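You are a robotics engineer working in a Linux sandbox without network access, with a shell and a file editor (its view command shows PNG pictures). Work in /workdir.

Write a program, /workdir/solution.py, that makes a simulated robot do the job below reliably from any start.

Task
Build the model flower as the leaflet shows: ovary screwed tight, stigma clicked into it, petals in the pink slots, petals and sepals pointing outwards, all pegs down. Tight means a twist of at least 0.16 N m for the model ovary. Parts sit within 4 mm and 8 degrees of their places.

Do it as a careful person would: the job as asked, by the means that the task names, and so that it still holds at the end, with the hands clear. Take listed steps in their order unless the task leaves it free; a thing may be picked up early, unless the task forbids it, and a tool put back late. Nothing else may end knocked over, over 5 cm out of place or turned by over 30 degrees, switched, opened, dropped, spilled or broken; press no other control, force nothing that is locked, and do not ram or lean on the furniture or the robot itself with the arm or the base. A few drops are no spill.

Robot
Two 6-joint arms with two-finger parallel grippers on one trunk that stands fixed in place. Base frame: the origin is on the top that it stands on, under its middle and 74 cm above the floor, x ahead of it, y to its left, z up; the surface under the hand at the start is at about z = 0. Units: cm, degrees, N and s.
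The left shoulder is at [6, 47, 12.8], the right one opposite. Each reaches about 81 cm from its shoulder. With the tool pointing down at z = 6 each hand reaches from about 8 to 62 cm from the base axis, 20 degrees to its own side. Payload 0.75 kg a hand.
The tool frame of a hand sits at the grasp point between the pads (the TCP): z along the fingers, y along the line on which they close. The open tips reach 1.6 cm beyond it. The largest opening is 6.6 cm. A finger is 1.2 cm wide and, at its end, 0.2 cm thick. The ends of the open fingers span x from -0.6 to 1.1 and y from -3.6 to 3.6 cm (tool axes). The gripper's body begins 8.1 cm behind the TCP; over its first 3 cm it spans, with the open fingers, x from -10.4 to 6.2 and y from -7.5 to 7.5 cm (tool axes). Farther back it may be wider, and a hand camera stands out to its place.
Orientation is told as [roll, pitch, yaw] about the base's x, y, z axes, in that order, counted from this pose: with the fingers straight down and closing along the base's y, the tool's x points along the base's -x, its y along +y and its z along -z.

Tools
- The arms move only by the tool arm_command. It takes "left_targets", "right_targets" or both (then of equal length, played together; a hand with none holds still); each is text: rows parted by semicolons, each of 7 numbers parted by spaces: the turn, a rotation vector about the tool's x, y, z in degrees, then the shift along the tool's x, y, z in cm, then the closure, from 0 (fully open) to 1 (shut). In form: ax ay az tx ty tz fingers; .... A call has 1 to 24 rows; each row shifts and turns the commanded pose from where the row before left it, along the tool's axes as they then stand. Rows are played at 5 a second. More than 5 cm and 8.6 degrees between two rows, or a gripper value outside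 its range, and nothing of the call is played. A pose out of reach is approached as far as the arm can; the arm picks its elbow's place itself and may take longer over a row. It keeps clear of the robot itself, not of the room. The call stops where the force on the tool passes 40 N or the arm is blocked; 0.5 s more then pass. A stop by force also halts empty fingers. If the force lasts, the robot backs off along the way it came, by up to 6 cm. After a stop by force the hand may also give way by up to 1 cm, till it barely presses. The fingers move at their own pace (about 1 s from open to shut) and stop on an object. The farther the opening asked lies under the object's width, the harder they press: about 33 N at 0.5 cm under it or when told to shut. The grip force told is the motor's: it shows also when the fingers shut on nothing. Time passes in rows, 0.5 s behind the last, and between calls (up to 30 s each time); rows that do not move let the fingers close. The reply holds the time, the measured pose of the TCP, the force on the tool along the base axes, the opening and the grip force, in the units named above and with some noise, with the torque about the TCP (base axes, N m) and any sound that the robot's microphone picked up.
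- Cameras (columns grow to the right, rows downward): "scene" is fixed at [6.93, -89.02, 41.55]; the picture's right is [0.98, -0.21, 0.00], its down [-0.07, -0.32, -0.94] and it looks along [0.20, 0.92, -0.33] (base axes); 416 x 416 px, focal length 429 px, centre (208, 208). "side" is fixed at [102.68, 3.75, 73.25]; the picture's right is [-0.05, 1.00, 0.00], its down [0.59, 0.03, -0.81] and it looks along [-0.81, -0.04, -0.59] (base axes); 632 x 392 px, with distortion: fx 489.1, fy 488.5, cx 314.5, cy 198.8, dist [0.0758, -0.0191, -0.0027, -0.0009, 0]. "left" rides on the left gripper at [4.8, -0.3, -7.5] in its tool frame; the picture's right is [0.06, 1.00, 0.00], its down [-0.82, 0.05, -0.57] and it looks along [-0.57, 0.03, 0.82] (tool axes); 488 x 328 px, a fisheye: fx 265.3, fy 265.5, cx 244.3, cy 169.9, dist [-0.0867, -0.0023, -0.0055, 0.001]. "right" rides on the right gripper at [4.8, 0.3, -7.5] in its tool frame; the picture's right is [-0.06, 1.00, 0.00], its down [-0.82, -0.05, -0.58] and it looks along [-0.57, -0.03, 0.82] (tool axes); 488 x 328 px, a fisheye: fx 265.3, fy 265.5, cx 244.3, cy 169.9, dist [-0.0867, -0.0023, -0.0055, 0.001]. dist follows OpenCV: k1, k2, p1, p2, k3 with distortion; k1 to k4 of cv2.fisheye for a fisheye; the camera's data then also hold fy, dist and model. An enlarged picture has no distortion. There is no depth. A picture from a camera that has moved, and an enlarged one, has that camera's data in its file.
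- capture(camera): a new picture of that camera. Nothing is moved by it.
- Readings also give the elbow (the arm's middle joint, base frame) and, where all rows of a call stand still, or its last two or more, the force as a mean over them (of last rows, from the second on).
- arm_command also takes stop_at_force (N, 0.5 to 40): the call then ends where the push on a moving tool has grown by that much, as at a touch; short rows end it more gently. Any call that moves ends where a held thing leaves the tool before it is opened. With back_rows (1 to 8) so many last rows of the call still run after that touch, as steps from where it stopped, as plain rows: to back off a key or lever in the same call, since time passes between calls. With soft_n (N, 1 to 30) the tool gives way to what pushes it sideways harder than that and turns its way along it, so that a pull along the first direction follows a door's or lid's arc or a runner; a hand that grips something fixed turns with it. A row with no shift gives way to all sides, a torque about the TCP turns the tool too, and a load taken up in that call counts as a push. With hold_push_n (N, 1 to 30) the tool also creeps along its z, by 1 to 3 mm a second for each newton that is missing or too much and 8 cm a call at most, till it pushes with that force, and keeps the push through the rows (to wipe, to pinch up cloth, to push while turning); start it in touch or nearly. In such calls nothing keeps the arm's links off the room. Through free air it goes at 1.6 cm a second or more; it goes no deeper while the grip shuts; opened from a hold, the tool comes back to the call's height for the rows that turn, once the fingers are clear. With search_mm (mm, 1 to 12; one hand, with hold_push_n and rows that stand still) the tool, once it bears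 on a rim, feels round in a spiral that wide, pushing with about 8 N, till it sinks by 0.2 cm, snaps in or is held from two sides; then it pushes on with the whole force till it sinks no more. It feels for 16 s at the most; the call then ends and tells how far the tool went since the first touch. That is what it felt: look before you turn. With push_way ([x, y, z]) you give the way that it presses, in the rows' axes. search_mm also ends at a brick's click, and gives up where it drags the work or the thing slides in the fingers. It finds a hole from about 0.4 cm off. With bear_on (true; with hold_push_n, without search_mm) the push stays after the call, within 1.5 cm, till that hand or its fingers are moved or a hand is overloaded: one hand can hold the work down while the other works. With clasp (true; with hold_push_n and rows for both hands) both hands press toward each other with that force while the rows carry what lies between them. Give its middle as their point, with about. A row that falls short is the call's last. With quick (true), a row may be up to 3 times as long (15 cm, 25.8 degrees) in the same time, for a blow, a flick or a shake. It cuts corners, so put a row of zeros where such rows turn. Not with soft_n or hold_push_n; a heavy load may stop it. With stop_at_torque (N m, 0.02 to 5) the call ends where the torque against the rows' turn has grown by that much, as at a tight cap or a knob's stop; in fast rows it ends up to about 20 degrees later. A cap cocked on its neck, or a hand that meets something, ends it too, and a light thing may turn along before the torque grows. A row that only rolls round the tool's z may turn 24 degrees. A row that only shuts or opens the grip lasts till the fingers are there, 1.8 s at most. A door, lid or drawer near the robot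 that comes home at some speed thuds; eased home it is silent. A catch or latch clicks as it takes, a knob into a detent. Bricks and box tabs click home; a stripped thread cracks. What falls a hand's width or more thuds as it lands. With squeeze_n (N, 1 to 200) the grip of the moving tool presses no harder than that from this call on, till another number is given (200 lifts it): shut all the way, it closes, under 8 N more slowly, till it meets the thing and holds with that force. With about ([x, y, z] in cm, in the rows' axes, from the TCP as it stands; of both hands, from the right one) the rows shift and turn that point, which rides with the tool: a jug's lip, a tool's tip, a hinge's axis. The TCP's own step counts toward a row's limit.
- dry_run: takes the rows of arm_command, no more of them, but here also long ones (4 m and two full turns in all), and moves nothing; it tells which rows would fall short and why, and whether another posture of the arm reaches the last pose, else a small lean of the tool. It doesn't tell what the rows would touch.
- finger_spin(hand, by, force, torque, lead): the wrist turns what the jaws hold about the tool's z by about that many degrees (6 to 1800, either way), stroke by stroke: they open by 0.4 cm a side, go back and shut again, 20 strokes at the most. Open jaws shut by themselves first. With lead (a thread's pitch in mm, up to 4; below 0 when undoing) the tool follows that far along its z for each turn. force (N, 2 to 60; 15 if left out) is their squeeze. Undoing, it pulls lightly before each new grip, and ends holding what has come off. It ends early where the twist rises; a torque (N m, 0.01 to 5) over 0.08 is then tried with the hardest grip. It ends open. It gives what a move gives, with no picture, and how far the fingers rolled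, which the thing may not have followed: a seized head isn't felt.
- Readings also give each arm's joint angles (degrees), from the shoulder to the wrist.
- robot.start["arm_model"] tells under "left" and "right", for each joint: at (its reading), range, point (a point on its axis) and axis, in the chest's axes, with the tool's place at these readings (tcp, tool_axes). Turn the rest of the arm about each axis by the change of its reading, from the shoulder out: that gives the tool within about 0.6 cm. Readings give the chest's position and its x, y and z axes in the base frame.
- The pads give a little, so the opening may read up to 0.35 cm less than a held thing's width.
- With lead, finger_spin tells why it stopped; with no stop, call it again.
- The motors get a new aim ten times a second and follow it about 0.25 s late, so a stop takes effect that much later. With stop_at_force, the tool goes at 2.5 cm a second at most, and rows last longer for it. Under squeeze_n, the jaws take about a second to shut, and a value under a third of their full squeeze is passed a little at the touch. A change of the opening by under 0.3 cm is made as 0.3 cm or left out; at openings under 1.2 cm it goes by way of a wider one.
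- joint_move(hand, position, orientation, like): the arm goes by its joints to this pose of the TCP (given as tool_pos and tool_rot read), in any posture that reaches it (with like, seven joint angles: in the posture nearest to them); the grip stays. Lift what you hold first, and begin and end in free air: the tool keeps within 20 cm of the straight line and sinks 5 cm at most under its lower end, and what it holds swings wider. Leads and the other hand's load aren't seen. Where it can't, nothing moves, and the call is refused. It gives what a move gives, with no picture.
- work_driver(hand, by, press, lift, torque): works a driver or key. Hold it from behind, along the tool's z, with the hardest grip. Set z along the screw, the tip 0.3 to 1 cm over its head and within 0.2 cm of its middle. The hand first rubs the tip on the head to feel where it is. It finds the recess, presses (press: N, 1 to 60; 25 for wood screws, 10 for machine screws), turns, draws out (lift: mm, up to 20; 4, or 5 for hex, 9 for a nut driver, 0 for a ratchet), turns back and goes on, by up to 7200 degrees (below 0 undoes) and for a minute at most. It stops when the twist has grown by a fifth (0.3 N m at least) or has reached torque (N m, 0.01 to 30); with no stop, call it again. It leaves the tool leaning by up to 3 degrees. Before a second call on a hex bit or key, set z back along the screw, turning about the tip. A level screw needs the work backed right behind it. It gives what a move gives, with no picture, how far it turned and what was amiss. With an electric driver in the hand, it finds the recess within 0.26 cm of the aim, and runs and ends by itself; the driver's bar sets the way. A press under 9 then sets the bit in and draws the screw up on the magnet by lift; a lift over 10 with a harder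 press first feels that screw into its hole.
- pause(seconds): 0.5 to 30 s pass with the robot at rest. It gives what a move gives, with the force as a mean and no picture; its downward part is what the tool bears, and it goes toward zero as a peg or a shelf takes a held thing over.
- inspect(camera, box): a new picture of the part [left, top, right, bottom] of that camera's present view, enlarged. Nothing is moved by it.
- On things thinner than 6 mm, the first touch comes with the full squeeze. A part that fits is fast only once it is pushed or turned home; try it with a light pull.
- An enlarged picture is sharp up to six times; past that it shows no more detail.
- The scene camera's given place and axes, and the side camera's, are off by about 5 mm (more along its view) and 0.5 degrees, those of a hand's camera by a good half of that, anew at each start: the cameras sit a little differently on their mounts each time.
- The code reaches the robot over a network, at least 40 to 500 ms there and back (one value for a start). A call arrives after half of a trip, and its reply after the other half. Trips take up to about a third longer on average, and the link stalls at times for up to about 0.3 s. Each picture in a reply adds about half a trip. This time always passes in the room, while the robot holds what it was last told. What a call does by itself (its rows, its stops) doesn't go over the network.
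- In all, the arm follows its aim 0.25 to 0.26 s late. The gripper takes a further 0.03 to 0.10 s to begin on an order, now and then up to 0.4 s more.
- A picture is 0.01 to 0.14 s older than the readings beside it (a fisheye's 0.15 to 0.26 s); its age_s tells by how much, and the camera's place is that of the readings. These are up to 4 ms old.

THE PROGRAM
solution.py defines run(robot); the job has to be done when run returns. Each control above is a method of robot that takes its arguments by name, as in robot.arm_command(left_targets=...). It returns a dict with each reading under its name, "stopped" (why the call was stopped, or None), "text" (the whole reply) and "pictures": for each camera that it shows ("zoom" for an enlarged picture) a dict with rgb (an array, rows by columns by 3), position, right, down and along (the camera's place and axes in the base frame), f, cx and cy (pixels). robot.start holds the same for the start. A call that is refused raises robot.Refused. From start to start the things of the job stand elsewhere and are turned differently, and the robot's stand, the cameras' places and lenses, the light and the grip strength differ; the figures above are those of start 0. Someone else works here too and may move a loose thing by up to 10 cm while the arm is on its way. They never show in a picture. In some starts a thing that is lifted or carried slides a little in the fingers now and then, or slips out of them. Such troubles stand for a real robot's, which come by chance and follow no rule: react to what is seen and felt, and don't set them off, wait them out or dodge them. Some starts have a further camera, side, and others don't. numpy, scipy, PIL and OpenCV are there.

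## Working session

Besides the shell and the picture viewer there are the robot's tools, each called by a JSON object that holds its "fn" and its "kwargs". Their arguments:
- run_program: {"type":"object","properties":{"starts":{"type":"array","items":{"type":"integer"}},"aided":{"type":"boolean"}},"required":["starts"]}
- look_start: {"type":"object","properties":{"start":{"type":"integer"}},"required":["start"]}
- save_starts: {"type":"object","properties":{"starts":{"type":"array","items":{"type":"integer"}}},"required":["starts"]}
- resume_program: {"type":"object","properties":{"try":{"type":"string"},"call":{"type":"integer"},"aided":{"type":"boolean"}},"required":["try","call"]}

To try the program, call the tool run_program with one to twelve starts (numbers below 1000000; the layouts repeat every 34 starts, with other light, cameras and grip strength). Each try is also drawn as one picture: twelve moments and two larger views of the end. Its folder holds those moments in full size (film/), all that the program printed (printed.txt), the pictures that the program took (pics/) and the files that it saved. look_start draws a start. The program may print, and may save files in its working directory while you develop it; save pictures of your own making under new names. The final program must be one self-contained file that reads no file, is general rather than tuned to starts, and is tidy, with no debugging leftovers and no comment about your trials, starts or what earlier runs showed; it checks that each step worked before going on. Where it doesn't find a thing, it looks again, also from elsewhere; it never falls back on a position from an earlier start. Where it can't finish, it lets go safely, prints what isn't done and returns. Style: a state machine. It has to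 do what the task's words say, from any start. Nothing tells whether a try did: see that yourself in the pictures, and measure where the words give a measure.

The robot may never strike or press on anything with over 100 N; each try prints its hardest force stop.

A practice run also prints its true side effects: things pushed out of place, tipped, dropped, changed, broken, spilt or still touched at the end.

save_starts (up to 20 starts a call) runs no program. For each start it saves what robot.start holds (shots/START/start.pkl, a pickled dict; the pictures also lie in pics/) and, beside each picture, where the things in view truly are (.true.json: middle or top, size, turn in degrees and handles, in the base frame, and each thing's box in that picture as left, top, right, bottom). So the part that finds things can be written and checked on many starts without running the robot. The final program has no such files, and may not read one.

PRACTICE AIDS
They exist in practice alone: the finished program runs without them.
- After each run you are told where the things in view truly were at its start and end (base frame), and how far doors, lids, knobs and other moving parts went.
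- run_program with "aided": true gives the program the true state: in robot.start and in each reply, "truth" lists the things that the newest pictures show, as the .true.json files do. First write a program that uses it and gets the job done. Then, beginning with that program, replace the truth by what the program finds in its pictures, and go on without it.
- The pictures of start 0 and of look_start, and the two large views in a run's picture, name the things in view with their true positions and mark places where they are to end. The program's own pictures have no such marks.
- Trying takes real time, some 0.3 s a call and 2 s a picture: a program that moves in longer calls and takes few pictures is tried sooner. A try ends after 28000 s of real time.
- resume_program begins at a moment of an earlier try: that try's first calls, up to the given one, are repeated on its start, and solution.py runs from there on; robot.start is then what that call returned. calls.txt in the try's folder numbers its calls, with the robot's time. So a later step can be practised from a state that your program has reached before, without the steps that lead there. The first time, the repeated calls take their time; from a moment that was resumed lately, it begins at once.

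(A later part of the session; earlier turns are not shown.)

```bash
cd /workdir && cat src/h_job.py
```

```text
# ---------------------------------------------------------------- the job

# Views of the flower: how far the hand leans out, swings aside and is spun.
DISC_VIEWS = [(0, 0, 0), (10, 22, -70), (35, -10, -135), (20, -22, -30), (5, -20, 70), (30, 20, 135)]
# Views of one side of the table: the tool's x, y and z, and its heading.
TABLE_VIEWS = [(14, 22, 26, 0), (14, 22, 26, 40), (34, 40, 26, 80), (29, 46, 22, 120), (39, 10, 26, 180)]
# Where a foot is aimed after it has missed its seat so many times, along the hand's x and y.
NUDGES = [(0, 0), (0.1, 0), (-0.12, 0), (0, 0.12), (0, -0.12), (0.22, 0)]
HOVER = 0.6  # how high a foot hangs over its seat while it is aimed
TIGHT = 0.16  # N m


def viewpoint(arm, target, lean, swing, spin, distance=25):
    """Joint angles from which the hand's camera looks at a point, or None."""
    sight = apply(arm.mount, distance * unit([0, -0.3, 1]))
    for more in range(0, 40, 8):
        R = (rot_z(azimuth(target - arm.chain.shoulder)) @ rot([swing * arm.side, 0, 0]) @ rot_y(-lean - more)
             @ rot_z(spin * arm.side) @ FINGERS_DOWN)
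        q = arm.solve(pose(R, target - R @ sight))
        if q is not None:
            return q
    return None


class Job:
    """A state machine: each state is a method that returns the next one, or None at the end."""

    def __init__(self, robot):
        self.robot = robot
        self.arms = [Arm(robot, hand) for hand in HANDS]
        self.scene = Scene(self.arms)
        self.arm, self.parked = self.arms[1], set()
        self.plan = self.held = None
        self.calibrated = self.tight = self.clicked = self.inspected = False
        self.drags = [0.09]
        self.visits, self.abandoned = collections.Counter(), set()

    def run(self):
        state = self.calibrate
        while state is not None:
            state = self.step(state)

    def step(self, state):
        """Runs one state. A stopped move, a refused call or any other fault leads to recovery."""
        self.visits[state.__name__] += 1
        try:
            return state()
        except Exception as trouble:
            print("interrupted:", repr(trouble))
            print("" if isinstance(trouble, Stopped) else "FAULT " + _tb.format_exc())  # DEV
            return self.recover if self.visits["recover"] < 30 else self.finish

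    # Getting about

    def travel(self, goal, arm=None):
        arm = arm or self.arm
        if goal is None:
            raise Stopped("out of reach")
        if not arm.sure:
            arm.regain_aim()
        load = apply(self.held, self.plan.part.kind.coarse) if self.is_loaded(arm) else np.zeros((0, 3))
        self.parked.discard(arm)
        arm.follow(Room(self.scene).route(arm, goal, load), 7.0 if self.is_loaded(arm) else 9.0)

    def park(self, arm):
        if arm not in self.parked:
            self.travel(arm.chain.inverse(pose(FINGERS_DOWN, [24, arm.side * 44, 27])), arm)
            self.parked.add(arm)

    def arms_in_turn(self):
        return sorted(self.arms, key=lambda arm: arm is not self.arm)

    def use(self, arm):
        """Makes this the working arm; the other one gets out of its way."""
        self.park(self.arms[1 - self.arms.index(arm)])
        self.arm = arm

    def is_loaded(self, arm):
        return self.held is not None and arm is self.plan.pick.arm

    def holding(self):
        width = self.plan.pick.grasp.width
        return max(0.15, width - 0.6) < self.arm.opening < width + 0.35

    def let_go(self, width, back=5.0):
        """Opens the fingers round something of this width and draws the hand back."""
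        arm = self.arm
        arm.grip(max(arm.opening, width) + 2 * RELEASE)
        self.held = None
        away = within_reach(arm, arm.tool @ shift(-back * EZ))
        arm.follow([arm.backed(1.5), arm.backed(back) if away is None else away], 3.0)

    # Looking

    def held_shape(self):
        """The held part's shape; a soft part is as much thinner as the fingers' opening tells."""
        shape, share = self.plan.part.kind.shape, (self.arm.opening + 0.08) / self.plan.pick.grasp.width
        return shape.squashed(self.held[1, :3], share) if 0.5 < share < 0.93 else shape

    def with_load(self, view):
        view.blockers = fingers_at(self.arm.tool, self.arm.opening)
        if self.is_loaded(self.arm):
            view.blockers.append((self.held_shape(), self.arm.tool @ self.held))
        return view

    def search_stand(self, view, least=0.6):
        """Fit of the disc wherever a view shows it, or None if that fit deserves less than the least trust."""
        scene = self.scene
        yaws = range(0, 72, 6) if scene.stand is None else azimuth(scene.stand[:3, 0]) + np.arange(-36, 36, 6)
        looks = Looks([MARKS, DISC], ["green", "yellow", "pink"], [EZ], yaws, 0.5, True, scene.flower())
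        places = grid(np.arange(10, 54, 1.0), np.arange(-22, 23, 1.0), [DISC_LEVEL]).reshape(-1, 3)
        fit = Search(looks, [view], []).sweep(places, looks.usual)
        return fit if fit.trust(*MARKS.tints) >= least else None

    def find_stand(self):
        """Looks for the stand from several places above the table, with an empty hand."""
        self.use(next(arm for arm in self.arms_in_turn() if not self.is_loaded(arm)))
        for x, y, spin in ((30, 0, 0), (30, -10, 60), (30, 10, -60), (38, 0, -120), (22, 0, 0)):
            q = viewpoint(self.arm, np.array([x, y, self.scene.top()]), 5, 0, spin, 28)
            if q is not None:
                self.travel(q)
                guess = self.search_stand(self.arm.look(), 0)
                fit = self.search_stand(self.arm.zoom(apply(guess.pose, DISC.vertices), 4))
                if fit:
                    self.scene.stand = fit.pose
                    return True
        return False

    def sight_stand(self, view, reach):
        """Corrects the stand's pose by a view; tells whether that shows it."""
        scene = self.scene
        doubt = reach, reach, 0.2, 0.5, 0.5, 3 * reach
        fit = Fit([MARKS, DISC], scene.stand, [view], reach, doubt, riders=scene.flower())
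        if fit.trust(*MARKS.tints) < 0.45:
            fit = self.search_stand(view)
        if fit:
            scene.stand = fit.pose
        return fit is not None

    def view_flower(self, pad=2.5):
        points = apply(self.scene.stand, DISC.vertices)
        if self.is_loaded(self.arm):
            points = np.vstack([points, apply(self.arm.tool @ self.held, self.plan.part.kind.coarse)])
        return self.with_load(self.arm.zoom(points, pad))

    def watch_flower(self):
        """A view of the flower: from here, or else from where the stand is found."""
        for _ in range(3):
            view = self.view_flower()
            if self.sight_stand(view, 0.7):
                return view
            self.find_stand()
        raise Stopped("the stand is not to be seen")

    def sight_part(self, part):
        """The pose of a loose part from a close view, or None if it is not about where it was."""
        kind, others = part.kind, self.scene.things(part)
        view = self.arm.zoom(apply(part.pose, kind.coarse), 1.5)
        fit = Fit([kind.shape], part.pose, [view], 0.7, (0.4, 0.4, 0.4, 6, 6, 6), others)
        if fit.quality < 0.8:
            other = self.scene.search(kind, [view], part).fit_at(apply(part.pose, kind.looks.anchor), kind.looks.usual)
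            other = Fit([kind.shape], other.pose, [view], 0.7, others=others)
            fit = other if other.merit > fit.merit + 0.1 else fit
        return fit.pose if fit.quality > 0.65 else None

    def sight_held(self, view, reach):
        """Corrects the pose of the held part, which may have slid; tells whether the view shows it down to its foot."""
        tool, shape, held = self.arm.tool, self.held_shape(), self.held
        flower = [(fitted, self.scene.stand @ T) for fitted, T in self.scene.flower()]
        view.blockers = fingers_at(tool, self.arm.opening)

        def fit_from(guess, reach):
            fit = Fit([shape], tool @ guess, [view], reach, np.array([0.5, 0.15, 0.5, 3, 10, 3]) * reach, flower,
                      pivot=inv(guess) @ shift(PAD), lenience=0.25)
            return fit, fit.trust(shape.tints[0])

        best, trust = fit_from(held, reach)
        for x, z, angle in itertools.product((0, 0.6, -0.6), (0, 0.6), (0, 14, -14, 32, -32)):
            if trust > 0.75 or best.quality > 0.9:
                break
            fit, other = fit_from(shift(PAD) @ twist([x, 0, z, 0, angle, 0]) @ shift(-PAD) @ held, 0.5)
            if other > max(trust, 0.6) + 0.12 and view.cover(shape, fit.pose) > 0.75 * view.cover(shape, best.pose):
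                best, trust = fit, other
        if trust > 0.6:
            self.held = inv(tool) @ best.pose
        self.with_load(view)
        return trust > 0.6

    def sight_fitted(self, part, views):
        """Whether the views show a fitted part in its seat; None if they hardly show that place."""
        place = self.scene.stand @ part.pose
        fit = Fit([part.kind.shape], place, views, 0.5, (0.3, 0.3, 0.5, 6, 6, 6), self.scene.things(part), play=0.03)
        return None if fit.seen < 0.15 else bool(fit.quality > 0.55 and part.kind.sits(fit.pose, place))

    def take_stock(self, views, side):
        """Brings the scene up to date with the views of one side of the table."""
        scene = self.scene
        if scene.leaflet is None:
            scene.leaflet = find_leaflet(views)
        space = grid(np.arange(10, 52, 1.0), side * np.arange(12, 52, 1.0), [BOARD_LEVEL])
        others = [(shape, T) for shape, T in scene.things() if shape is not BOARD]
        for fit in itertools.islice(Search(BOARD_LOOKS, views, others).finds(space, BOARD_LOOKS.usual), 1):
            scene.boards = [board for board in scene.boards if side * board[1, 3] < 0]
            scene.boards.append(pose(rot_z(azimuth(fit.pose[:3, 0])), [*fit.pose[:2, 3], BOARD_LEVEL]))
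        for part in [part for part in scene.loose if side * part.centre[1] > 0]:
            fit = Fit([part.kind.shape], part.pose, views, 0.5, others=scene.things(part), play=0.25)
            if fit.seen > 0.25 and fit.quality < 0.45:
                scene.loose.remove(part)
        for kind in KINDS.values():
            levels = [0.8, 1.8, 2.8, 3.8] + ([kind.looks.anchor[2] + BOARD_LEVEL] if kind.is_round else [])
            self.search_for(kind, views, grid(np.arange(-8, 56, 0.6), side * np.arange(-9, 64, 0.6), levels))

    def search_for(self, kind, views, space):
        scene = self.scene
        if scene.missing(kind):
            finds = scene.search(kind, views).finds(space, kind.looks.usual)
            for fit in itertools.islice(finds, scene.missing(kind)):
                scene.adopt(kind, fit.pose)

    # States: getting to know the scene

    def calibrate(self):
        """Finds the stand and learns from views of it where the hands and their cameras truly are."""
        scene, sightings, misfit = self.scene, [], 0
        scene.stand = None
        for arm in self.arms:
            arm.offsets, arm.mount = np.zeros(6), MOUNTS[arm.hand]
        for arm in self.arms[::-1]:
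            self.use(arm)
            if scene.stand is None and not self.find_stand():
                break
            for way in DISC_VIEWS:
                q = viewpoint(arm, scene.stand[:3, 3], *way)
                if q is not None:
                    self.travel(q)
                    view = self.view_flower()
                    fit = self.search_stand(view)
                    if fit:
                        fit = Fit([MARKS, DISC], fit.pose, [view], 0.1, (3, 3, 3, 30, 30, 30))
                        sightings.append((arm, arm.read, inv(view.place) @ fit.pose))
                        scene.stand, misfit = calibrate(self.arms, sightings)
            if sum(sighting[0] is arm for sighting in sightings) < 4 or misfit > 2.5:
                break
        else:
            self.calibrated = True
            return self.survey
        return self.calibrate if self.visits["calibrate"] < 5 else self.finish

    def survey(self):
        """Looks over the table for the boards, the leaflet and the parts whose places aren't known."""
        scene, rounds = self.scene, self.visits["survey"] - 1
        wanted = [kind for kind in KINDS.values() if kind not in self.abandoned]
        for arm in self.arms_in_turn():
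            if any(scene.missing(kind) for kind in wanted):
                self.use(arm)
                views = []
                for x, y, z, yaw in TABLE_VIEWS:
                    yaw += (0, 25, -20, 45, 12, -35)[rounds % 6]
                    q = within_reach(arm, pose(rot_z(-arm.side * yaw) @ rot_y(15) @ FINGERS_DOWN, [x, arm.side * y, z]))
                    if q is not None:
                        self.travel(q)
                        if arm.opening < 6:
                            arm.grip(6.6)
                        views.append(arm.look())
                self.take_stock(views, arm.side)
        return self.inspect if rounds and any(scene.missing(kind) for kind in wanted) else self.choose

    def inspect(self):
        """Looks at the flower from several sides. Parts that don't sit right count as loose again."""
        scene, views = self.scene, []
        self.use(min(self.arms, key=lambda arm: np.linalg.norm(scene.stand[:3, 3] - arm.chain.shoulder)))
        for way in DISC_VIEWS[:3] + DISC_VIEWS[4:]:
            q = viewpoint(self.arm, scene.stand[:3, 3] + 2 * EZ, *way, 28)
            if q is not None:
                self.travel(q)
                if self.arm.opening < 6:
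                    self.arm.grip(6.6)
                views.append((self.watch_flower(), scene.stand))
        for view, stand in views:
            view.place = scene.stand @ inv(stand) @ view.place
        views = [view for view, _ in views]
        scene.fitted = [part for part in scene.fitted if self.sight_fitted(part, views) is not False]
        around = np.arange(-14, 14.1, 0.6)
        for kind in KINDS.values():
            self.search_for(kind, views, scene.stand[:3, 3] + grid(around, around, np.arange(0.6, 9, 1.1)))
        self.inspected = True
        return self.choose

    def choose(self):
        """Plans the next move of the first step of the leaflet that isn't done."""
        scene = self.scene
        if self.visits["choose"] > 120:
            return self.finish
        for kind in KINDS.values():
            if kind in self.abandoned:
                continue
            if scene.free_seats(kind):
                self.plan = Planner(scene, kind).choose() if any(part.kind is kind for part in scene.loose) else None
                if self.plan is not None and self.plan.part.moves < 8:
                    return self.fetch
                self.visits[kind] += 1
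                if self.visits[kind] < 5:
                    scene.loose = [part for part in scene.loose if part.kind is not kind]
                    return self.survey
                self.abandoned |= {kind, KINDS["stigma"]} if kind.name == "ovary" else {kind}
< truncated lines 308-328 >
...e self.choose
        part.pose = scene.settled(kind, seen)
        moves = moves_at(kind, part.pose, [Move(0, arm, grasp)], True)
        moves = [move for move in moves if (np.array(gap(move.tool, pick.tool)) < (1.5, 14)).all()]
        move = plan_reach(Room(scene, part), sorted(moves, key=lambda move: gap(move.tool, pick.tool)[1])[:1])
        if move.cost > pick.cost + 5:
            return self.choose
        ideal = shift(seen[:3, 3] - part.pose[:3, 3]) @ move.tool
        tool = pick.tool = off_table(ideal, grasp.width + 2 * SLACK)
        arm.grip(grasp.width + 2 * SLACK)
        arm.line(tool @ shift([0, 0, -2.0]))
        arm.trim(tool @ shift([0, 0, -2.0]), PAD, (0.25, 0.5, 2.5), 2)
        arm.line(tool, 1.5)
        arm.trim(tool, PAD, (0.16, 0.16, 2.0), 3)
        error = untwist(shift(-PAD) @ inv(arm.tool) @ ideal @ shift(PAD)) * [1, 0, 1, 0, 1, 0]
        arm.grip(0, squeeze_n=kind.squeeze)
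        if not self.holding():
            part.failures.append(pick)
            self.let_go(grasp.width)
            return self.choose
        self.held = shift(PAD) @ twist(error) @ shift(-PAD) @ inv(grasp.tool)
        self.inspected = False
        scene.loose.remove(part)
        arm.line(shift(3 * EZ) @ arm.tool, 1.5)
        return self.carry

    def carry(self):
        """Makes sure of the held part and decides where it goes."""
        arm, plan, kind = self.arm, self.plan, self.plan.part.kind
        if not self.holding():
            return self.lost
        self.sight_held(arm.zoom(apply(arm.tool @ self.held, kind.coarse), 1.0), 0.5)
        return self.lay_down if plan.seat is None else self.insert

    def lost(self):
        """The part has left the hand, or hangs in it by the wrong end and is set free where it came from."""
        print("lost a", self.plan.part.kind.name)
        self.arm.grip(0)
        if self.arm.opening > 0.15:
            self.travel(within_reach(self.arm, shift(2.5 * EZ) @ self.plan.pick.tool))
            self.let_go(self.plan.pick.grasp.width)
        self.held = None
        return self.survey

    def resting_tool(self):
        """The tool's pose for laying the held part down: at the planned spot, at another, or where it came from."""
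        scene, pick, part = self.scene, self.plan.pick, self.plan.part
        hold = Move(0, self.arm, Grasp(inv(self.held), pick.grasp.width))

        def spots():
            yield self.plan.spot
            planner = Planner(scene, part.kind)
            yield planner.relay(part, [hold], planner.prospects()).spot
            yield pick.tool @ inv(pick.grasp.tool)

        self.plan.approaches += 1
        for spot in spots() if self.plan.approaches < 3 else []:
            move = Move() if spot is None else plan_reach(Room(scene), moves_at(part.kind, spot, [hold]))
            if move.cost < NEVER:
                return move.tool
        return shift(0.8 * EZ) @ pick.tool

    def lay_down(self):
        """Lays the held part on the table."""
        scene, arm, part = self.scene, self.arm, self.plan.part
        kind, tool = part.kind, self.resting_tool()
        self.travel(within_reach(arm, shift(3 * EZ) @ tool))
        if not self.holding():
            return self.lost
        arm.line(shift(0.3 * EZ) @ tool, 1.5)
        arm.trim(shift(-0.1 * EZ) @ tool, apply(self.held, kind.shape.centre), (0.6, 0.15, 3.0), 2)
        part.pose = scene.settled(kind, arm.tool @ self.held)
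        self.let_go(self.plan.pick.grasp.width)
        scene.loose.append(part)
        return self.choose

    def seat_move(self):
        """The move that fits the held part: into the planned seat if that is about as good as any, else the best."""
        room, kind = Room(self.scene), self.plan.part.kind
        grasp = Grasp(inv(self.held), self.plan.pick.grasp.width)
        options = [(plan_seat(room, kind, seat, self.arm, grasp, 0.1), seat) for seat in self.scene.free_seats(kind)]
        move, self.plan.seat = min(options, key=lambda option: option[0].cost - 8 * (option[1] is self.plan.seat))
        return move

    def above(self, q):
        """Joint angles that lift the held part from where it is at q to above the flower."""
        lowest = apply(self.arm.chain.forward(q) @ self.held, self.plan.part.kind.coarse)[:, 2].min()
        return self.arm.lifted(q, self.scene.top() + 1.8 - lowest)

    def has_shifted(self, stand, held):
        """Whether the stand or the held part is too far from this pose for the planned move."""
        return ((np.array(gap(stand, self.scene.stand)) > (1.2, 8)).any()
                or (self.plan.part.kind.apart(held, self.held) > (0.6, 7)).any())

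    def insert(self):
        """Takes the held part over the flower, and checks where that stands and how the part is held."""
        scene, plan, arm = self.scene, self.plan, self.plan.pick.arm
        self.use(arm)
        move, stand, held = self.seat_move(), scene.stand, self.held
        plan.approaches += 1
        if move.cost >= NEVER or plan.misses >= len(NUDGES) or plan.approaches > 12:
            return self.give_back
        hover, held_seen, stand_seen = self.above(arm.solve(move.tool)), False, False
        for swing in (0, 7, -7):
            self.travel(hover + swing * WAIST)
            if not self.holding():
                return self.lost
            view = self.view_flower()
            held_seen |= self.sight_held(view, 0.25)
            stand_seen |= self.sight_stand(view, 0.7)
            if held_seen and stand_seen:
                break
        if not (held_seen and (stand_seen or self.find_stand())):
            return self.give_back
        if self.has_shifted(stand, held):
            return self.insert
        if not stand_seen:
            self.use(arm)
            self.travel(hover)
        plan.place = scene.stand @ inv(stand) @ move.tool @ held
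        return self.align

    def give_back(self):
        """The part can't be fitted as it is held, so it is laid down to be taken anew."""
        self.use(self.plan.pick.arm)
        self.plan.part.failures.append(self.plan.pick)
        self.plan.seat, self.plan.spot, self.plan.approaches = None, None, 0
        return self.lay_down

    def entry(self):
        """Joint angles with the held part's foot just above its seat.

        From there the shoulder alone takes the part straight down, without jerks from other joints.
        Near full stretch the part leans a little within the play of its seat, so that the elbow stays bent.
        """
        arm, kind = self.arm, self.plan.part.kind
        place = self.scene.stand @ self.plan.seat
        if kind.is_round:
            place = frame(place[:3, 2], self.plan.place[:3, 0], place[:3, 3])
        tool, (ahead, aside) = place @ inv(self.held), NUDGES[self.plan.misses]
        nudge = ahead * np.cross(EZ, tool[:3, 1]) + aside * tool[:3, 1]
        foot = apply(place, kind.foot)
        axis = np.cross(unit((foot - arm.chain.shoulder) * [1, 1, 0]), EZ)
        target = foot + nudge + 0.7 * kind.depth * EZ
        for lean in np.arange(0, 3.1, 0.25):
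            middle = arm.chain.inverse(pose(rot(lean * axis), target) @ shift(-foot) @ tool)
            if arm.bend(middle) > 35:
                break
        if arm.bend(middle) < 22:
            raise Stopped("out of reach")
        return arm.lifted(middle, 0.3 * kind.depth + HOVER)

    def align(self):
        """Brings the part's foot right over its seat by what the hand's camera sees."""
        scene, arm, kind = self.scene, self.arm, self.plan.part.kind
        stand, held, entry = scene.stand, self.held, self.entry()
        arm.regain_aim()
        arm.follow([self.above(entry), arm.lifted(entry, 0.4)], 3.0)
        for _ in range(4):
            if not self.holding():
                return self.lost
            points = np.vstack([apply(scene.stand, MARKS.vertices), apply(arm.tool @ self.held, kind.coarse)])
            view = arm.zoom(points, 1.2)
            self.sight_held(view, 0.25)
            self.sight_stand(view, 0.3)
            if self.has_shifted(stand, held):
                return self.withdraw
            goal, foot = arm.chain.forward(self.entry()), apply(self.held, kind.foot)
            away = np.linalg.norm(arm.miss(arm.joints, goal, foot)[:2])
            if arm.trim(goal, foot, (0.08, 0.3, 1.8)) and away < 0.5:
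                break
        return self.seat

    def withdraw(self):
        """Lifts the held part clear of the flower, for a new approach."""
        self.arm.follow([self.above(self.arm.joints)], 2.0, False)
        return self.insert

    def seat(self):
        """Lowers the part and bears on it lightly. It is in its seat if it stops at the seat's depth."""
        scene, arm, part, kind = self.scene, self.arm, self.plan.part, self.plan.part.kind

        def height():
            return apply(inv(scene.stand) @ arm.tool @ self.held, kind.foot)[2] - apply(self.plan.seat, kind.foot)[2]

        arm.heard = ""
        arm.lower(height() + 0.45)
        if height() < kind.depth - 0.3:
            arm.push(3)
            arm.relax()
        print(kind.name, "seated", round(height(), 2))  # DEV
        if not -0.45 < height() < 0.7:
            self.plan.misses += 1
            return self.withdraw
        part.pose = self.plan.seat
        scene.fitted.append(part)
        self.tight &= kind.name != "ovary"
        self.clicked &= kind.name != "stigma"
        self.let_go(self.plan.pick.grasp.width)
        return self.verify

    def verify(self):
        """Looks whether the part that was just let go sits right; in doubt, the whole flower is looked over."""
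        return self.choose if self.sight_fitted(self.plan.part, [self.watch_flower()]) else self.inspect

    # States: making the ovary and the stigma fast

    def regrip(self, part, height, opening, squeeze, share=0.0):
        """Takes a new grip, from above, on a part in the middle of the flower.

        The grip is taken at a share of the way round the part. Gives the rest of that way, or None without a grip;
        it runs a little lower, so that the hand follows a thread and doesn't lift the stand.
        """
        self.arm.grip(max(opening, self.arm.opening))
        view = self.watch_flower()
        if not self.inspected and self.sight_fitted(part, [view]) is False:
            return None
        self.inspected = False
        arm, path = plan_stroke(self.arms_in_turn(), self.scene.stand[:3, 3] + height * EZ)
        path = path[int(share * len(path)):]
        tool = arm.chain.forward(path[0])
        self.use(arm)
        arm.set_opening(opening)
        if gap(arm.tool, tool)[0] > 1.5:
            self.travel(within_reach(arm, shift(5 * EZ) @ tool))
            arm.line(tool, 2.0)
        else:
            self.travel(path[0])
        arm.trim(tool, PAD[2] * EZ, (0.1, 0.25, 1.5), 4)
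        arm.grip(0, squeeze_n=squeeze)
        return [arm.lifted(q, -0.35) for q in path[1:]] if arm.opening > 0.5 else None

    def screw(self):
        """Turns the ovary by one stroke, in a grip so light that it slips before the stand would turn."""
        path = self.regrip(self.scene.fitted_one("ovary"), 1.55, 5.8, 12)
        if path is None or self.visits["screw"] >= 40:
            self.let_go(3.6)
            return self.inspect
        try:
            self.arm.follow(path, 9.0 if len(path) > 100 else 5.0, False, 0, stop_at_torque=0.1)
        except Stopped:
            return self.tighten
        if self.arm.torque > np.median(self.drags) + 0.12:
            return self.tighten
        self.drags.append(self.arm.torque)
        return self.screw

    def tighten(self):
        """Turns the ovary in small steps and a firm grip until the twist, friction aside, is well over TIGHT."""
        twists = []
        for q in (self.regrip(self.scene.fitted_one("ovary"), 1.55, 5.8, 22) or [])[:12]:
            self.arm.follow([q], 3.0, False, 0)
            twists.append(self.arm.torque - np.median(self.drags))
            print("twist", round(twists[-1], 2), np.round(self.drags, 2))  # DEV
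            if twists[-1] > 2 * TIGHT or sum(twist > 1.25 * TIGHT for twist in twists) == 4:
                self.tight = True
                self.let_go(3.6)
                return self.choose
        return self.screw

    def press(self):
        """Pushes the stigma down, with the fingertips over its collar, until it clicks or bears a light pull."""
        stigma = self.scene.fitted_one("stigma")
        self.clicked = "snap" in self.arm.heard or "click" in self.arm.heard
        if self.clicked:
            return self.choose
        if self.regrip(stigma, 6.2, 3.2, 200, 0.5) is None:
            self.let_go(1.8)
            return self.inspect
        arm = self.arm
        for _ in range(16):
            arm.push(2)
            self.clicked = "snap" in arm.heard or "click" in arm.heard
            print("push", arm.bearing, (arm.tool[:3, 3] - self.scene.stand[:3, 3]).round(2), arm.opening)  # DEV
            if self.clicked or arm.bearing > 36:
                break
        arm.relax()
        if not self.clicked:
            level = arm.tool[2, 3]
            arm.lower(-0.7)
            self.clicked = arm.tool[2, 3] < level + 0.3
            arm.lower(0.7)
        self.let_go(2.0, 6.5)
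        return self.choose

    # States: trouble and the end

    def recover(self):
        """Gets the hand free after an interrupted move, which may also have shifted the flower."""
        arm = min(self.arms_in_turn(), key=lambda arm: arm.sure)
        if not self.is_loaded(arm):
            arm.grip(arm.opening + 1.2)
        if arm.read[2] > 20:
            start = arm.joints if self.is_loaded(arm) else arm.backed(1.5)
            arm.follow([start, arm.lifted(start, 4)], 2.0, free=False)
        arm.regain_aim()
        if not self.calibrated:
            return self.calibrate
        if self.plan is not None:
            self.plan.part.failures.append(self.plan.pick)
            self.plan.misses += 1
        if self.held is None:
            return self.inspect
        self.use(self.plan.pick.arm)
        return self.carry

    def finish(self):
        """Lets go of whatever is still held, moves the hands clear and tells what isn't done."""
        chores = [self.lay_down] if self.held is not None else []
        for chore in chores + [lambda arm=arm: self.park(arm) for arm in self.arms_in_turn()]:
            try:
                chore()
            except Exception as trouble:
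                print("interrupted:", repr(trouble))
        undone = [f"{len(self.scene.free_seats(kind))} {kind.name} not fitted"
                  for kind in KINDS.values() if self.scene.free_seats(kind)]
        undone += ["ovary not tight"] * (not self.tight) + ["stigma not clicked in"] * (not self.clicked)
        print("not done: " + ", ".join(undone) if undone else "the flower is built")
        return None


def run(robot):
    Job(robot).run()
```

```bash
cd /workdir && cat src/g_plan.py; ls runs/048_start4147/film runs/048_start4147/pics | tr '\n' ' '
```

```text
# ---------------------------------------------------------------- planning

NEVER, TOPPLE, RELAY = 1e3, 15.0, 4.0  # costs
STANDOFF = shift([0, 0, -5.0])
# Rolls of the hand round a part that lies loose, and their costs; the part rolls into line as the fingers shut.
ROLLS = [(shift(PAD) @ turn([angle, 0, 0]) @ shift(-PAD), (angle != 0) + (angle / 10) ** 2)
         for angle in (0, 8, -8, 16, -16, 24, -24)]
HAND_CORNERS = np.array([box_rings(x0, x1, -y, y, z0, z1) for x0, x1, y, z0, z1 in HAND_BOXES]).reshape(-1, 3)


class Move:
    """A pose of a hand's tool, the grasp that goes with it, and what it costs."""

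    def __init__(self, cost=NEVER, arm=None, grasp=None, tool=None):
        self.cost, self.arm, self.grasp, self.tool = cost, arm, grasp, tool

    def plus(self, cost):
        return Move(self.cost + cost, self.arm, self.grasp, self.tool)


def by_cost(option):
    return option.cost


def strain(arm, T):
    """Cost of holding the tool at a pose, by its slant and by the arm's posture."""
    if T[2, 2] > -0.42 or abs(T[2, 1]) > 0.8 or (HAND_CORNERS @ T[2, :3]).min() + T[2, 3] < 0.9:
        return NEVER
    q = arm.solve(T)
    if q is None:
        return NEVER
    excess = np.array([angle_between(T[:3, 2], -EZ), 46 - arm.bend(q), q[2] - 148, abs(q[3]) - 50, 32 - q[4],
                       abs(q[5]) - 150])
    return ((np.maximum(excess, 0) / (55, 11, 10, 50, 14, 30)) ** 2).sum()


def tightness(room, least=0.1):
    """Cost of working with this much room."""
    return NEVER if room < least else 3 * (max(0, 0.7 - room) / 0.6) ** 2 + 6 * (room < 0.1)


def moves_at(kind, T, holds, slanted=False):
    """The moves that take these holds on a part at this pose, the easiest first and obstacles aside.

    With slanted, a part that lies may also be taken from a little to its side.
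    """
    spins = kind.spins if slanted or abs(T[2, 2]) > 0.9 else kind.spins[::12]
    rolls = ROLLS if slanted and T[2, 2] < 0.97 and not kind.is_round else ROLLS[:1]
    moves = [Move(hold.cost + cost, hold.arm, hold.grasp, T @ spin @ hold.grasp.tool @ roll)
             for hold in holds for spin in spins for roll, cost in rolls]
    moves = [move.plus(strain(move.arm, move.tool) + slanted * 2 * move.tool[2, 1] ** 2) for move in moves]
    return sorted((move for move in moves if move.cost < NEVER), key=by_cost)


def cheapest(moves, hindrance):
    """The best of some sorted moves; their hindrance is slow to reckon and is left out where it can't matter."""
    best = Move()
    for move in moves[:30]:
        if move.cost >= best.cost - 0.1:
            break
        best = min(best, move.plus(hindrance(move)), key=by_cost)
    return best


def plan_reach(room, moves):
    """The best of some moves that take a part from the table or lay it there."""
    def hindrance(move):
        tool, grasp = move.tool, move.grasp
        if move.arm.solve(tool @ STANDOFF) is None or move.arm.solve(shift(3 * EZ) @ tool) is None:
            return NEVER
        stages = (tool, grasp.width + 2 * SLACK), (shift(1.5 * EZ) @ tool, grasp.width), (tool @ STANDOFF, grasp.wide)
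        hand = np.vstack([apply(T, FINE_HAND.at(opening)) for T, opening in stages])
        from_base = np.linalg.norm((hand - move.arm.chain.shoulder)[:, :2], axis=1)
        intrusion = np.minimum(12.4 - from_base, 10.3 - hand[:, 2]).max()  # the arm keeps well clear of its own base
        return tightness(room.for_hand(*stages), -0.3) + 10 * max(0, intrusion)

    return cheapest(moves, hindrance)


def off_table(tool, opening):
    """This pose of the tool, raised as far as it takes to keep the fingertips from pressing on the table."""
    return shift(max(0, 0.1 - apply(tool, FINE_HAND.at(opening))[:, 2].min()) * EZ) @ tool


def blindness(kind, move, stand):
    """Cost of aiming with little of the disc in view, past the fingers and the part that they hold."""
    grasp, mount = move.grasp, move.arm.mount
    body = np.vstack([apply(inv(grasp.tool), kind.cloud), FINE_HAND.at(grasp.width)])
    marks = apply(inv(shift(2 * EZ) @ move.tool @ mount) @ stand, MARKS.vertices[::3])
    clear = cKDTree(unit(apply(inv(mount), body)), balanced_tree=False).query(unit(marks))[0] > 0.06
    share = np.mean(clear & (np.abs(marks[:, :2]).max(1) < 0.7 * marks[:, 2]))
    return NEVER if share < 0.04 else max(0, 0.15 / share - 0.7)


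def plan_seat(room, kind, seat, arm, grasp, slack=0.0):
    """The best move that puts a part into a seat with this hand and grasp.

    slack widens the limits for a part that is in hand, where it never sits quite as planned.
    """
    place, camera = room.scene.stand @ seat, grasp.tool @ arm.mount
    sight = apply(inv(camera), kind.foot)
    if angle_between(grasp.tool[:3, 2], -EZ) > 62 * (1 + slack) or abs(sight[1]) > 0.62 * (1 + slack) * sight[2]:
        return Move()
    end_on = max(0, 16 - angle_between(camera[:3, 3] - kind.foot, EZ)) / 6

    def hindrance(move):
        way = [arm.chain.forward(arm.lifted(arm.solve(move.tool), rise)) for rise in (0, 1.4, 2.8)]
        ray = np.linspace(place[:3, 3], apply(way[-1], arm.mount[:3, 3]), 24)[2:]
        stages = (move.tool, grasp.width + RELEASE), *((tool, grasp.width) for tool in way)
        return (1.5 * (room.parts(ray).min() < 0.45) + blindness(kind, move, room.scene.stand)
                + tightness(room.for_hand(*stages), 0.1 - slack))

    return cheapest(moves_at(kind, place, [Move(end_on ** 2, arm, grasp)]), hindrance)


def plan_stroke(arms, centre):
    """An arm and its joint angles, 3 degrees apart, along a long clockwise turn round a point, with the least lean."""
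    for lean, arm in itertools.product((0, 10, 16, 22, 28, 34), arms):
        runs = [[]]
        for yaw in range(720, 0, -3):
            q = arm.solve(pose(rot_z(yaw) @ rot_y(-lean) @ FINGERS_DOWN, centre) @ shift(-PAD[2] * EZ))
            if q is None or runs[-1] and np.abs(q - runs[-1][-1]).max() > 20:
                runs.append([])
            if q is not None:
                runs[-1].append(q)
        path = max(runs, key=len)[1:-1]
        if len(path) > 28:
            return arm, path
    raise Stopped("out of reach")


def lying(kind, R, place=(0, 0, 0)):
    """The pose of a part that lies on the table at this place, turned in this way."""
    cloud = kind.cloud @ R.T
    return kind.tidy(pose(R, place - cloud.mean(0) * [1, 1, 0] - cloud[:, 2].min() * EZ))


def on_bare_table(kind, T, grasp):
    """Cost of a grasp on a part that lies at this pose with nothing near it."""
    costs = [NEVER]
    for tool in (T @ spin @ grasp.tool for spin in kind.spins[::12]):
        if tool[2, 2] < -0.55 and abs(tool[2, 1]) < 0.5:
            heights = apply(tool, FINE_HAND.at(grasp.width + 2 * SLACK))[:, 2] + GRAZE
            costs.append((angle_between(tool[:3, 2], -EZ) / 55) ** 2 + tightness((heights - FINE_HAND.pads).min()))
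    return min(costs)


def free_places(room, radius):
    """Free places on the table, well apart from each other; roomy ones and those between the arms come first."""
    places = grid(np.arange(8, 47, 2.0), np.arange(-32, 33, 2.0), [0.0]).reshape(-1, 3)
    ring = np.array([r * heading(angle) + 3 * EZ for r in (radius / 2, radius) for angle in range(0, 360, 30)])
    places = places[room.around((places[:, None] + ring).reshape(-1, 3), 3).reshape(len(places), -1).min(1) > 2.4]
    chosen = []
    for place in places[np.argsort(0.3 * np.abs(places[:, 1]) - room.around(places + 11 * EZ, 9))]:
        if all(np.linalg.norm(place - other) > 6.5 for other in chosen):
            chosen.append(place)
    return chosen[:10]


class Plan:
    """Which part to take by which move, and where to: into a seat, or to a spot on the table."""

    def __init__(self, cost=NEVER, part=None, pick=None, seat=None, spot=None):
        self.cost, self.part, self.pick, self.seat, self.spot = cost, part, pick, seat, spot
        self.place = None  # the part's pose in its seat, with the turn that suits the hand
        self.approaches = self.misses = 0


class Planner:
    """Chooses the next thing to do with the loose parts of one kind."""

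    def __init__(self, scene, kind):
        self.scene, self.kind, self.room = scene, kind, Room(scene)
        self.seats, self.known = scene.free_seats(kind), {}
        self.holds = [Move(grasp.cost, arm, grasp) for arm in scene.arms for grasp in kind.grasps]

    def seat_costs(self, hold):
        key = hold.arm, hold.grasp
            self.known[key] = [plan_seat(self.room, self.kind, seat, *key).cost for seat in self.seats]

    def picks(self, part):
        """The ways to take a part, the best first."""
        room = Room(self.scene, part)
        lifts = np.vstack([apply(shift(rise * EZ) @ part.pose, self.kind.coarse) for rise in (1, 2, 3.5)])
        burden = 3 * (room.parts(lifts).min() < 0.25)
        found = [plan_reach(room, moves_at(self.kind, part.pose, [hold.plus(burden + part.bad_luck(hold))], True))
                 for hold in self.holds]
        return sorted((move for move in found if move.cost < NEVER), key=by_cost)

    def choose(self):
        """Pairs the parts with the seats. Hard seats and parts on or near the stand come first, as the flower grows."""
        picks = {part: self.picks(part) for part in self.scene.loose if part.kind is self.kind}
        picks = {part: options for part, options in picks.items() if options and part.centre[2] > DISC_LEVEL} or picks
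        plans = [[min((Plan(pick.cost + self.seat_costs(pick)[k], part, pick, seat) for pick in options),
                      key=by_cost, default=Plan()) for k, seat in enumerate(self.seats)]
                 for part, options in picks.items()]
        costs = np.array([[plan.cost for plan in row] for row in plans])
        pairs = [plans[i][k] for i, k in zip(*linear_sum_assignment(np.minimum(costs, 9 + costs / NEVER)))]
        easy = [plan for plan in pairs if plan.cost < 7]
        if easy:
            return max(easy, key=lambda plan: plan.cost - 1.3 * plan.pick.cost
                       + max(0, 24 - np.linalg.norm((plan.part.centre - self.scene.stand[:3, 3])[:2])))
        prospects = self.prospects()
        best = min(pairs + [self.relay(part, options[:16], prospects) for part, options in picks.items()], key=by_cost)
        if best.cost > TOPPLE:
            topples = [self.topple(part, options[:8]) for part, options in picks.items()]
            best = self.make_way(picks) or min(best, *topples, key=by_cost)
        return best if best.cost < NEVER else None

    def make_way(self, picks):
        """A plan to lay aside a part of another kind that hems in the parts with these picks, or None."""
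        scene, bare = self.scene, copy.copy(self.scene)
        bare.loose = [part for part in scene.loose if part.kind is self.kind]
        free = min([Move(), *(pick for part in picks for pick in Planner(bare, self.kind).picks(part))], key=by_cost)
        if free.cost > min([NEVER, *(pick.cost for options in picks.values() for pick in options)]) - 8:
            return None
        way = cKDTree(np.vstack([apply(T, FINE_HAND.at(free.grasp.wide)) for T in (free.tool, free.tool @ STANDOFF)]))
        gaps = {part: way.query(apply(part.pose, part.kind.coarse))[0].min()
                for part in scene.loose if part.kind is not self.kind}
        for part in sorted((part for part in gaps if gaps[part] < 7), key=gaps.get):
            planner = Planner(scene, part.kind)
            plan = planner.relay(part, planner.picks(part)[:16], planner.prospects(), way)
            if plan.cost < NEVER:
                return plan
        return None

    def prospects(self):
        """For each rest of a part, the holds that can take it from there, at the cost of all that then remains."""
        kind, holds = self.kind, self.holds
        rests = [lying(kind, R) for R in Looks.turns(kind.rests[:5], [0])]
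        ease = np.array([[on_bare_table(kind, T, hold.grasp) for hold in holds] for T in rests])
        remaining = seating = np.array([min(self.seat_costs(hold)) for hold in holds])
        for _ in range(3):
            from_rest = (ease + remaining + [hold.cost for hold in holds]).min(1, keepdims=True)
            remaining = np.minimum(seating, RELAY + (ease + from_rest).min(0))
        return [sorted((hold.plus(later) for hold, now, later in zip(holds, row, remaining) if now + later < NEVER),
                       key=by_cost)[:14] for row in ease]

    def relay(self, part, picks, prospects, shunned=None):
        """The best way to lay a part down so that it is nearer to being fitted, and clear of some shunned points."""
        kind, room, options = self.kind, Room(self.scene, part), []
        places = [place for place in free_places(room, kind.shape.radius)
                  if shunned is None or shunned.query(place)[0] > kind.shape.radius + 2]
        for up, onward in zip(kind.rests, prospects):
            rest, onward = lying(kind, Looks.turns([up], [0])[0]), [hold.plus(part.bad_luck(hold)) for hold in onward]
            holds = [pick for pick in picks if on_bare_table(kind, rest, pick.grasp) < NEVER]
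            for R in Looks.turns([up], [0] if kind.is_round and abs(up[2]) > 0.9 else range(0, 360, 30)):
                for spot in (lying(kind, R, place) for place in places):
                    lay = moves_at(kind, spot, holds[:6])
                    take = moves_at(kind, spot, onward) if lay else []
                    if take:
                        options.append((lay[0].cost + take[0].cost, spot, lay, take))
        best = Plan()
        for least, spot, lay, take in sorted(options, key=lambda option: option[0])[:60]:
            if RELAY + least >= best.cost - 0.3:
                break
            move = plan_reach(room, lay)
            if move.cost < NEVER:
                pick = next(pick for pick in picks if (pick.arm, pick.grasp) == (move.arm, move.grasp))
                cost = RELAY + move.cost + plan_reach(room, take).cost
                best = min(best, Plan(cost, part, pick, spot=spot), key=by_cost)
        return best

    def topple(self, part, picks):
        """The best way to stand a part on the table so tilted that it falls toward its handiest rest when let go."""
        kind, room = self.kind, Room(self.scene, part)
        places, rests = free_places(room, kind.shape.radius + 2)[:4], Looks.turns(kind.rests[:1], range(0, 360, 45))
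        options = []
        for pick, lean, rest in itertools.product(picks, (62, 54, 44, 34), rests):
            fingers = rest @ pick.grasp.tool[:3, 2]
            tilt = max(0, angle_between(fingers, -EZ) - lean)
            for place in places:
                spot = lying(kind, rot(tilt * unit(np.cross(fingers, -EZ))) @ rest, place + 0.3 * EZ)
                options += [(move.plus(TOPPLE + tilt / 10), pick, spot) for move in moves_at(kind, spot, [pick])[:1]]
        options = sorted(options, key=lambda option: option[0].cost)[:60]
        return min((Plan(plan_reach(room, [move]).cost, part, pick, spot=spot) for move, pick, spot in options),
                   key=by_cost, default=Plan())
runs/048_start4147/film: 00_0s.png 01_13s.png 02_33s.png 03_47s.png 04_60s.png 05_76s.png 06_108s.png 07_123s.png 08_141s.png 09_157s.png 10_185s.png 11_200s.png  runs/048_start4147/pics: 000_left.json 000_left.png 000_right.json 000_right.png 000_scene.json 000_scene.png 000_side.json 000_side.png 006_right.json 006_right.png 007_zoom.json 007_zoom.png 009_zoom.json 009_zoom.png 012_zoom.json 012_zoom.png 014_zoom.json 014_zoom.png 017_zoom.json 017_zoom.png 019_zoom.json 019_zoom.png 022_zoom.json 022_zoom.png 026_zoom.json 026_zoom.png 028_zoom.json 028_zoom.png 031_zoom.json 031_zoom.png 033_zoom.json 033_zoom.png 036_zoom.json 036_zoom.png 038_zoom.json 038_zoom.png 041_left.json 041_left.png 043_left.json 043_left.png 046_left.json 046_left.png 048_left.json 048_left.png 051_left.json 051_left.png 055_right.json 055_right.png 057_right.json 057_right.png 060_right.json 060_right.png 062_right.json 062_right.png 065_right.json 065_right.png 069_zoom.json 069_zoom.png 076_zoom.json 076_zoom.png 085_zoom.json 085_zoom.png 
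```

```bash
cd /workdir && R=runs/048_start4147 && python3 dev/mont.py /tmp/m.png 3 420 $R/film/06_108s.png $R/film/07_123s.png $R/film/08_141s.png $R/film/10_185s.png $R/film/11_200s.png $R/pics/069_zoom.png $R/pics/076_zoom.png $R/pics/085_zoom.png; cat $R/pics/085_zoom.json; cat $R/pics/076_zoom.json; ls $R; sed -n 300,335p src/h_job.py
```

```text
{"position": [9.05, -4.28, 9.62], "right": [0.0186, 0.9998, -0.0095], "down": [0.139, 0.0069, 0.9903], "along": [0.9902, -0.0198, -0.1388], "f": 681.1, "cx": 239.7, "cy": 500.4, "age_s": 0.228}{"position": [46.76, 25.43, 15.64], "right": [0.7985, -0.5993, -0.0575], "down": [-0.52, -0.7347, 0.4354], "along": [-0.3032, -0.3177, -0.8984], "f": 599.2, "cx": 227.1, "cy": 331.4, "age_s": 0.244}calls.txt
film
film.png
pics
printed.txt
solution.py
                self.plan = Planner(scene, kind).choose() if any(part.kind is kind for part in scene.loose) else None
                if self.plan is not None and self.plan.part.moves < 8:
                    return self.fetch
                self.visits[kind] += 1
                if self.visits[kind] < 5:
                    scene.loose = [part for part in scene.loose if part.kind is not kind]
                    return self.survey
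                self.abandoned |= {kind, KINDS["stigma"]} if kind.name == "ovary" else {kind}
            elif kind.name == "ovary" and not self.tight and self.visits["screw"] < 40:
                return self.screw
            elif kind.name == "stigma" and not self.clicked and self.visits["press"] < 4:
                return self.press
        return self.finish if self.inspected or self.visits["inspect"] > 12 else self.inspect

    # States: moving a part

    def fetch(self):
        """Looks at the chosen part from close by, and takes it."""
        scene, part, pick = self.scene, self.plan.part, self.plan.pick
        arm, grasp, kind = pick.arm, pick.grasp, part.kind
        part.moves += 1
        self.use(arm)
        arm.set_opening(grasp.wide)
        self.travel(arm.solve(pick.tool @ STANDOFF))
        seen = self.sight_part(part)
        if seen is None:
            scene.loose.remove(part)
            self.visits["vanished"] += 1
            return self.survey if self.visits["vanished"] < 12 else self.choose
        part.pose = scene.settled(kind, seen)
        moves = moves_at(kind, part.pose, [Move(0, arm, grasp)], True)
        moves = [move for move in moves if (np.array(gap(move.tool, pick.tool)) < (1.5, 14)).all()]
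        move = plan_reach(Room(scene, part), sorted(moves, key=lambda move: gap(move.tool, pick.tool)[1])[:1])
        if move.cost > pick.cost + 5:
            return self.choose
        ideal = shift(seen[:3, 3] - part.pose[:3, 3]) @ move.tool
```

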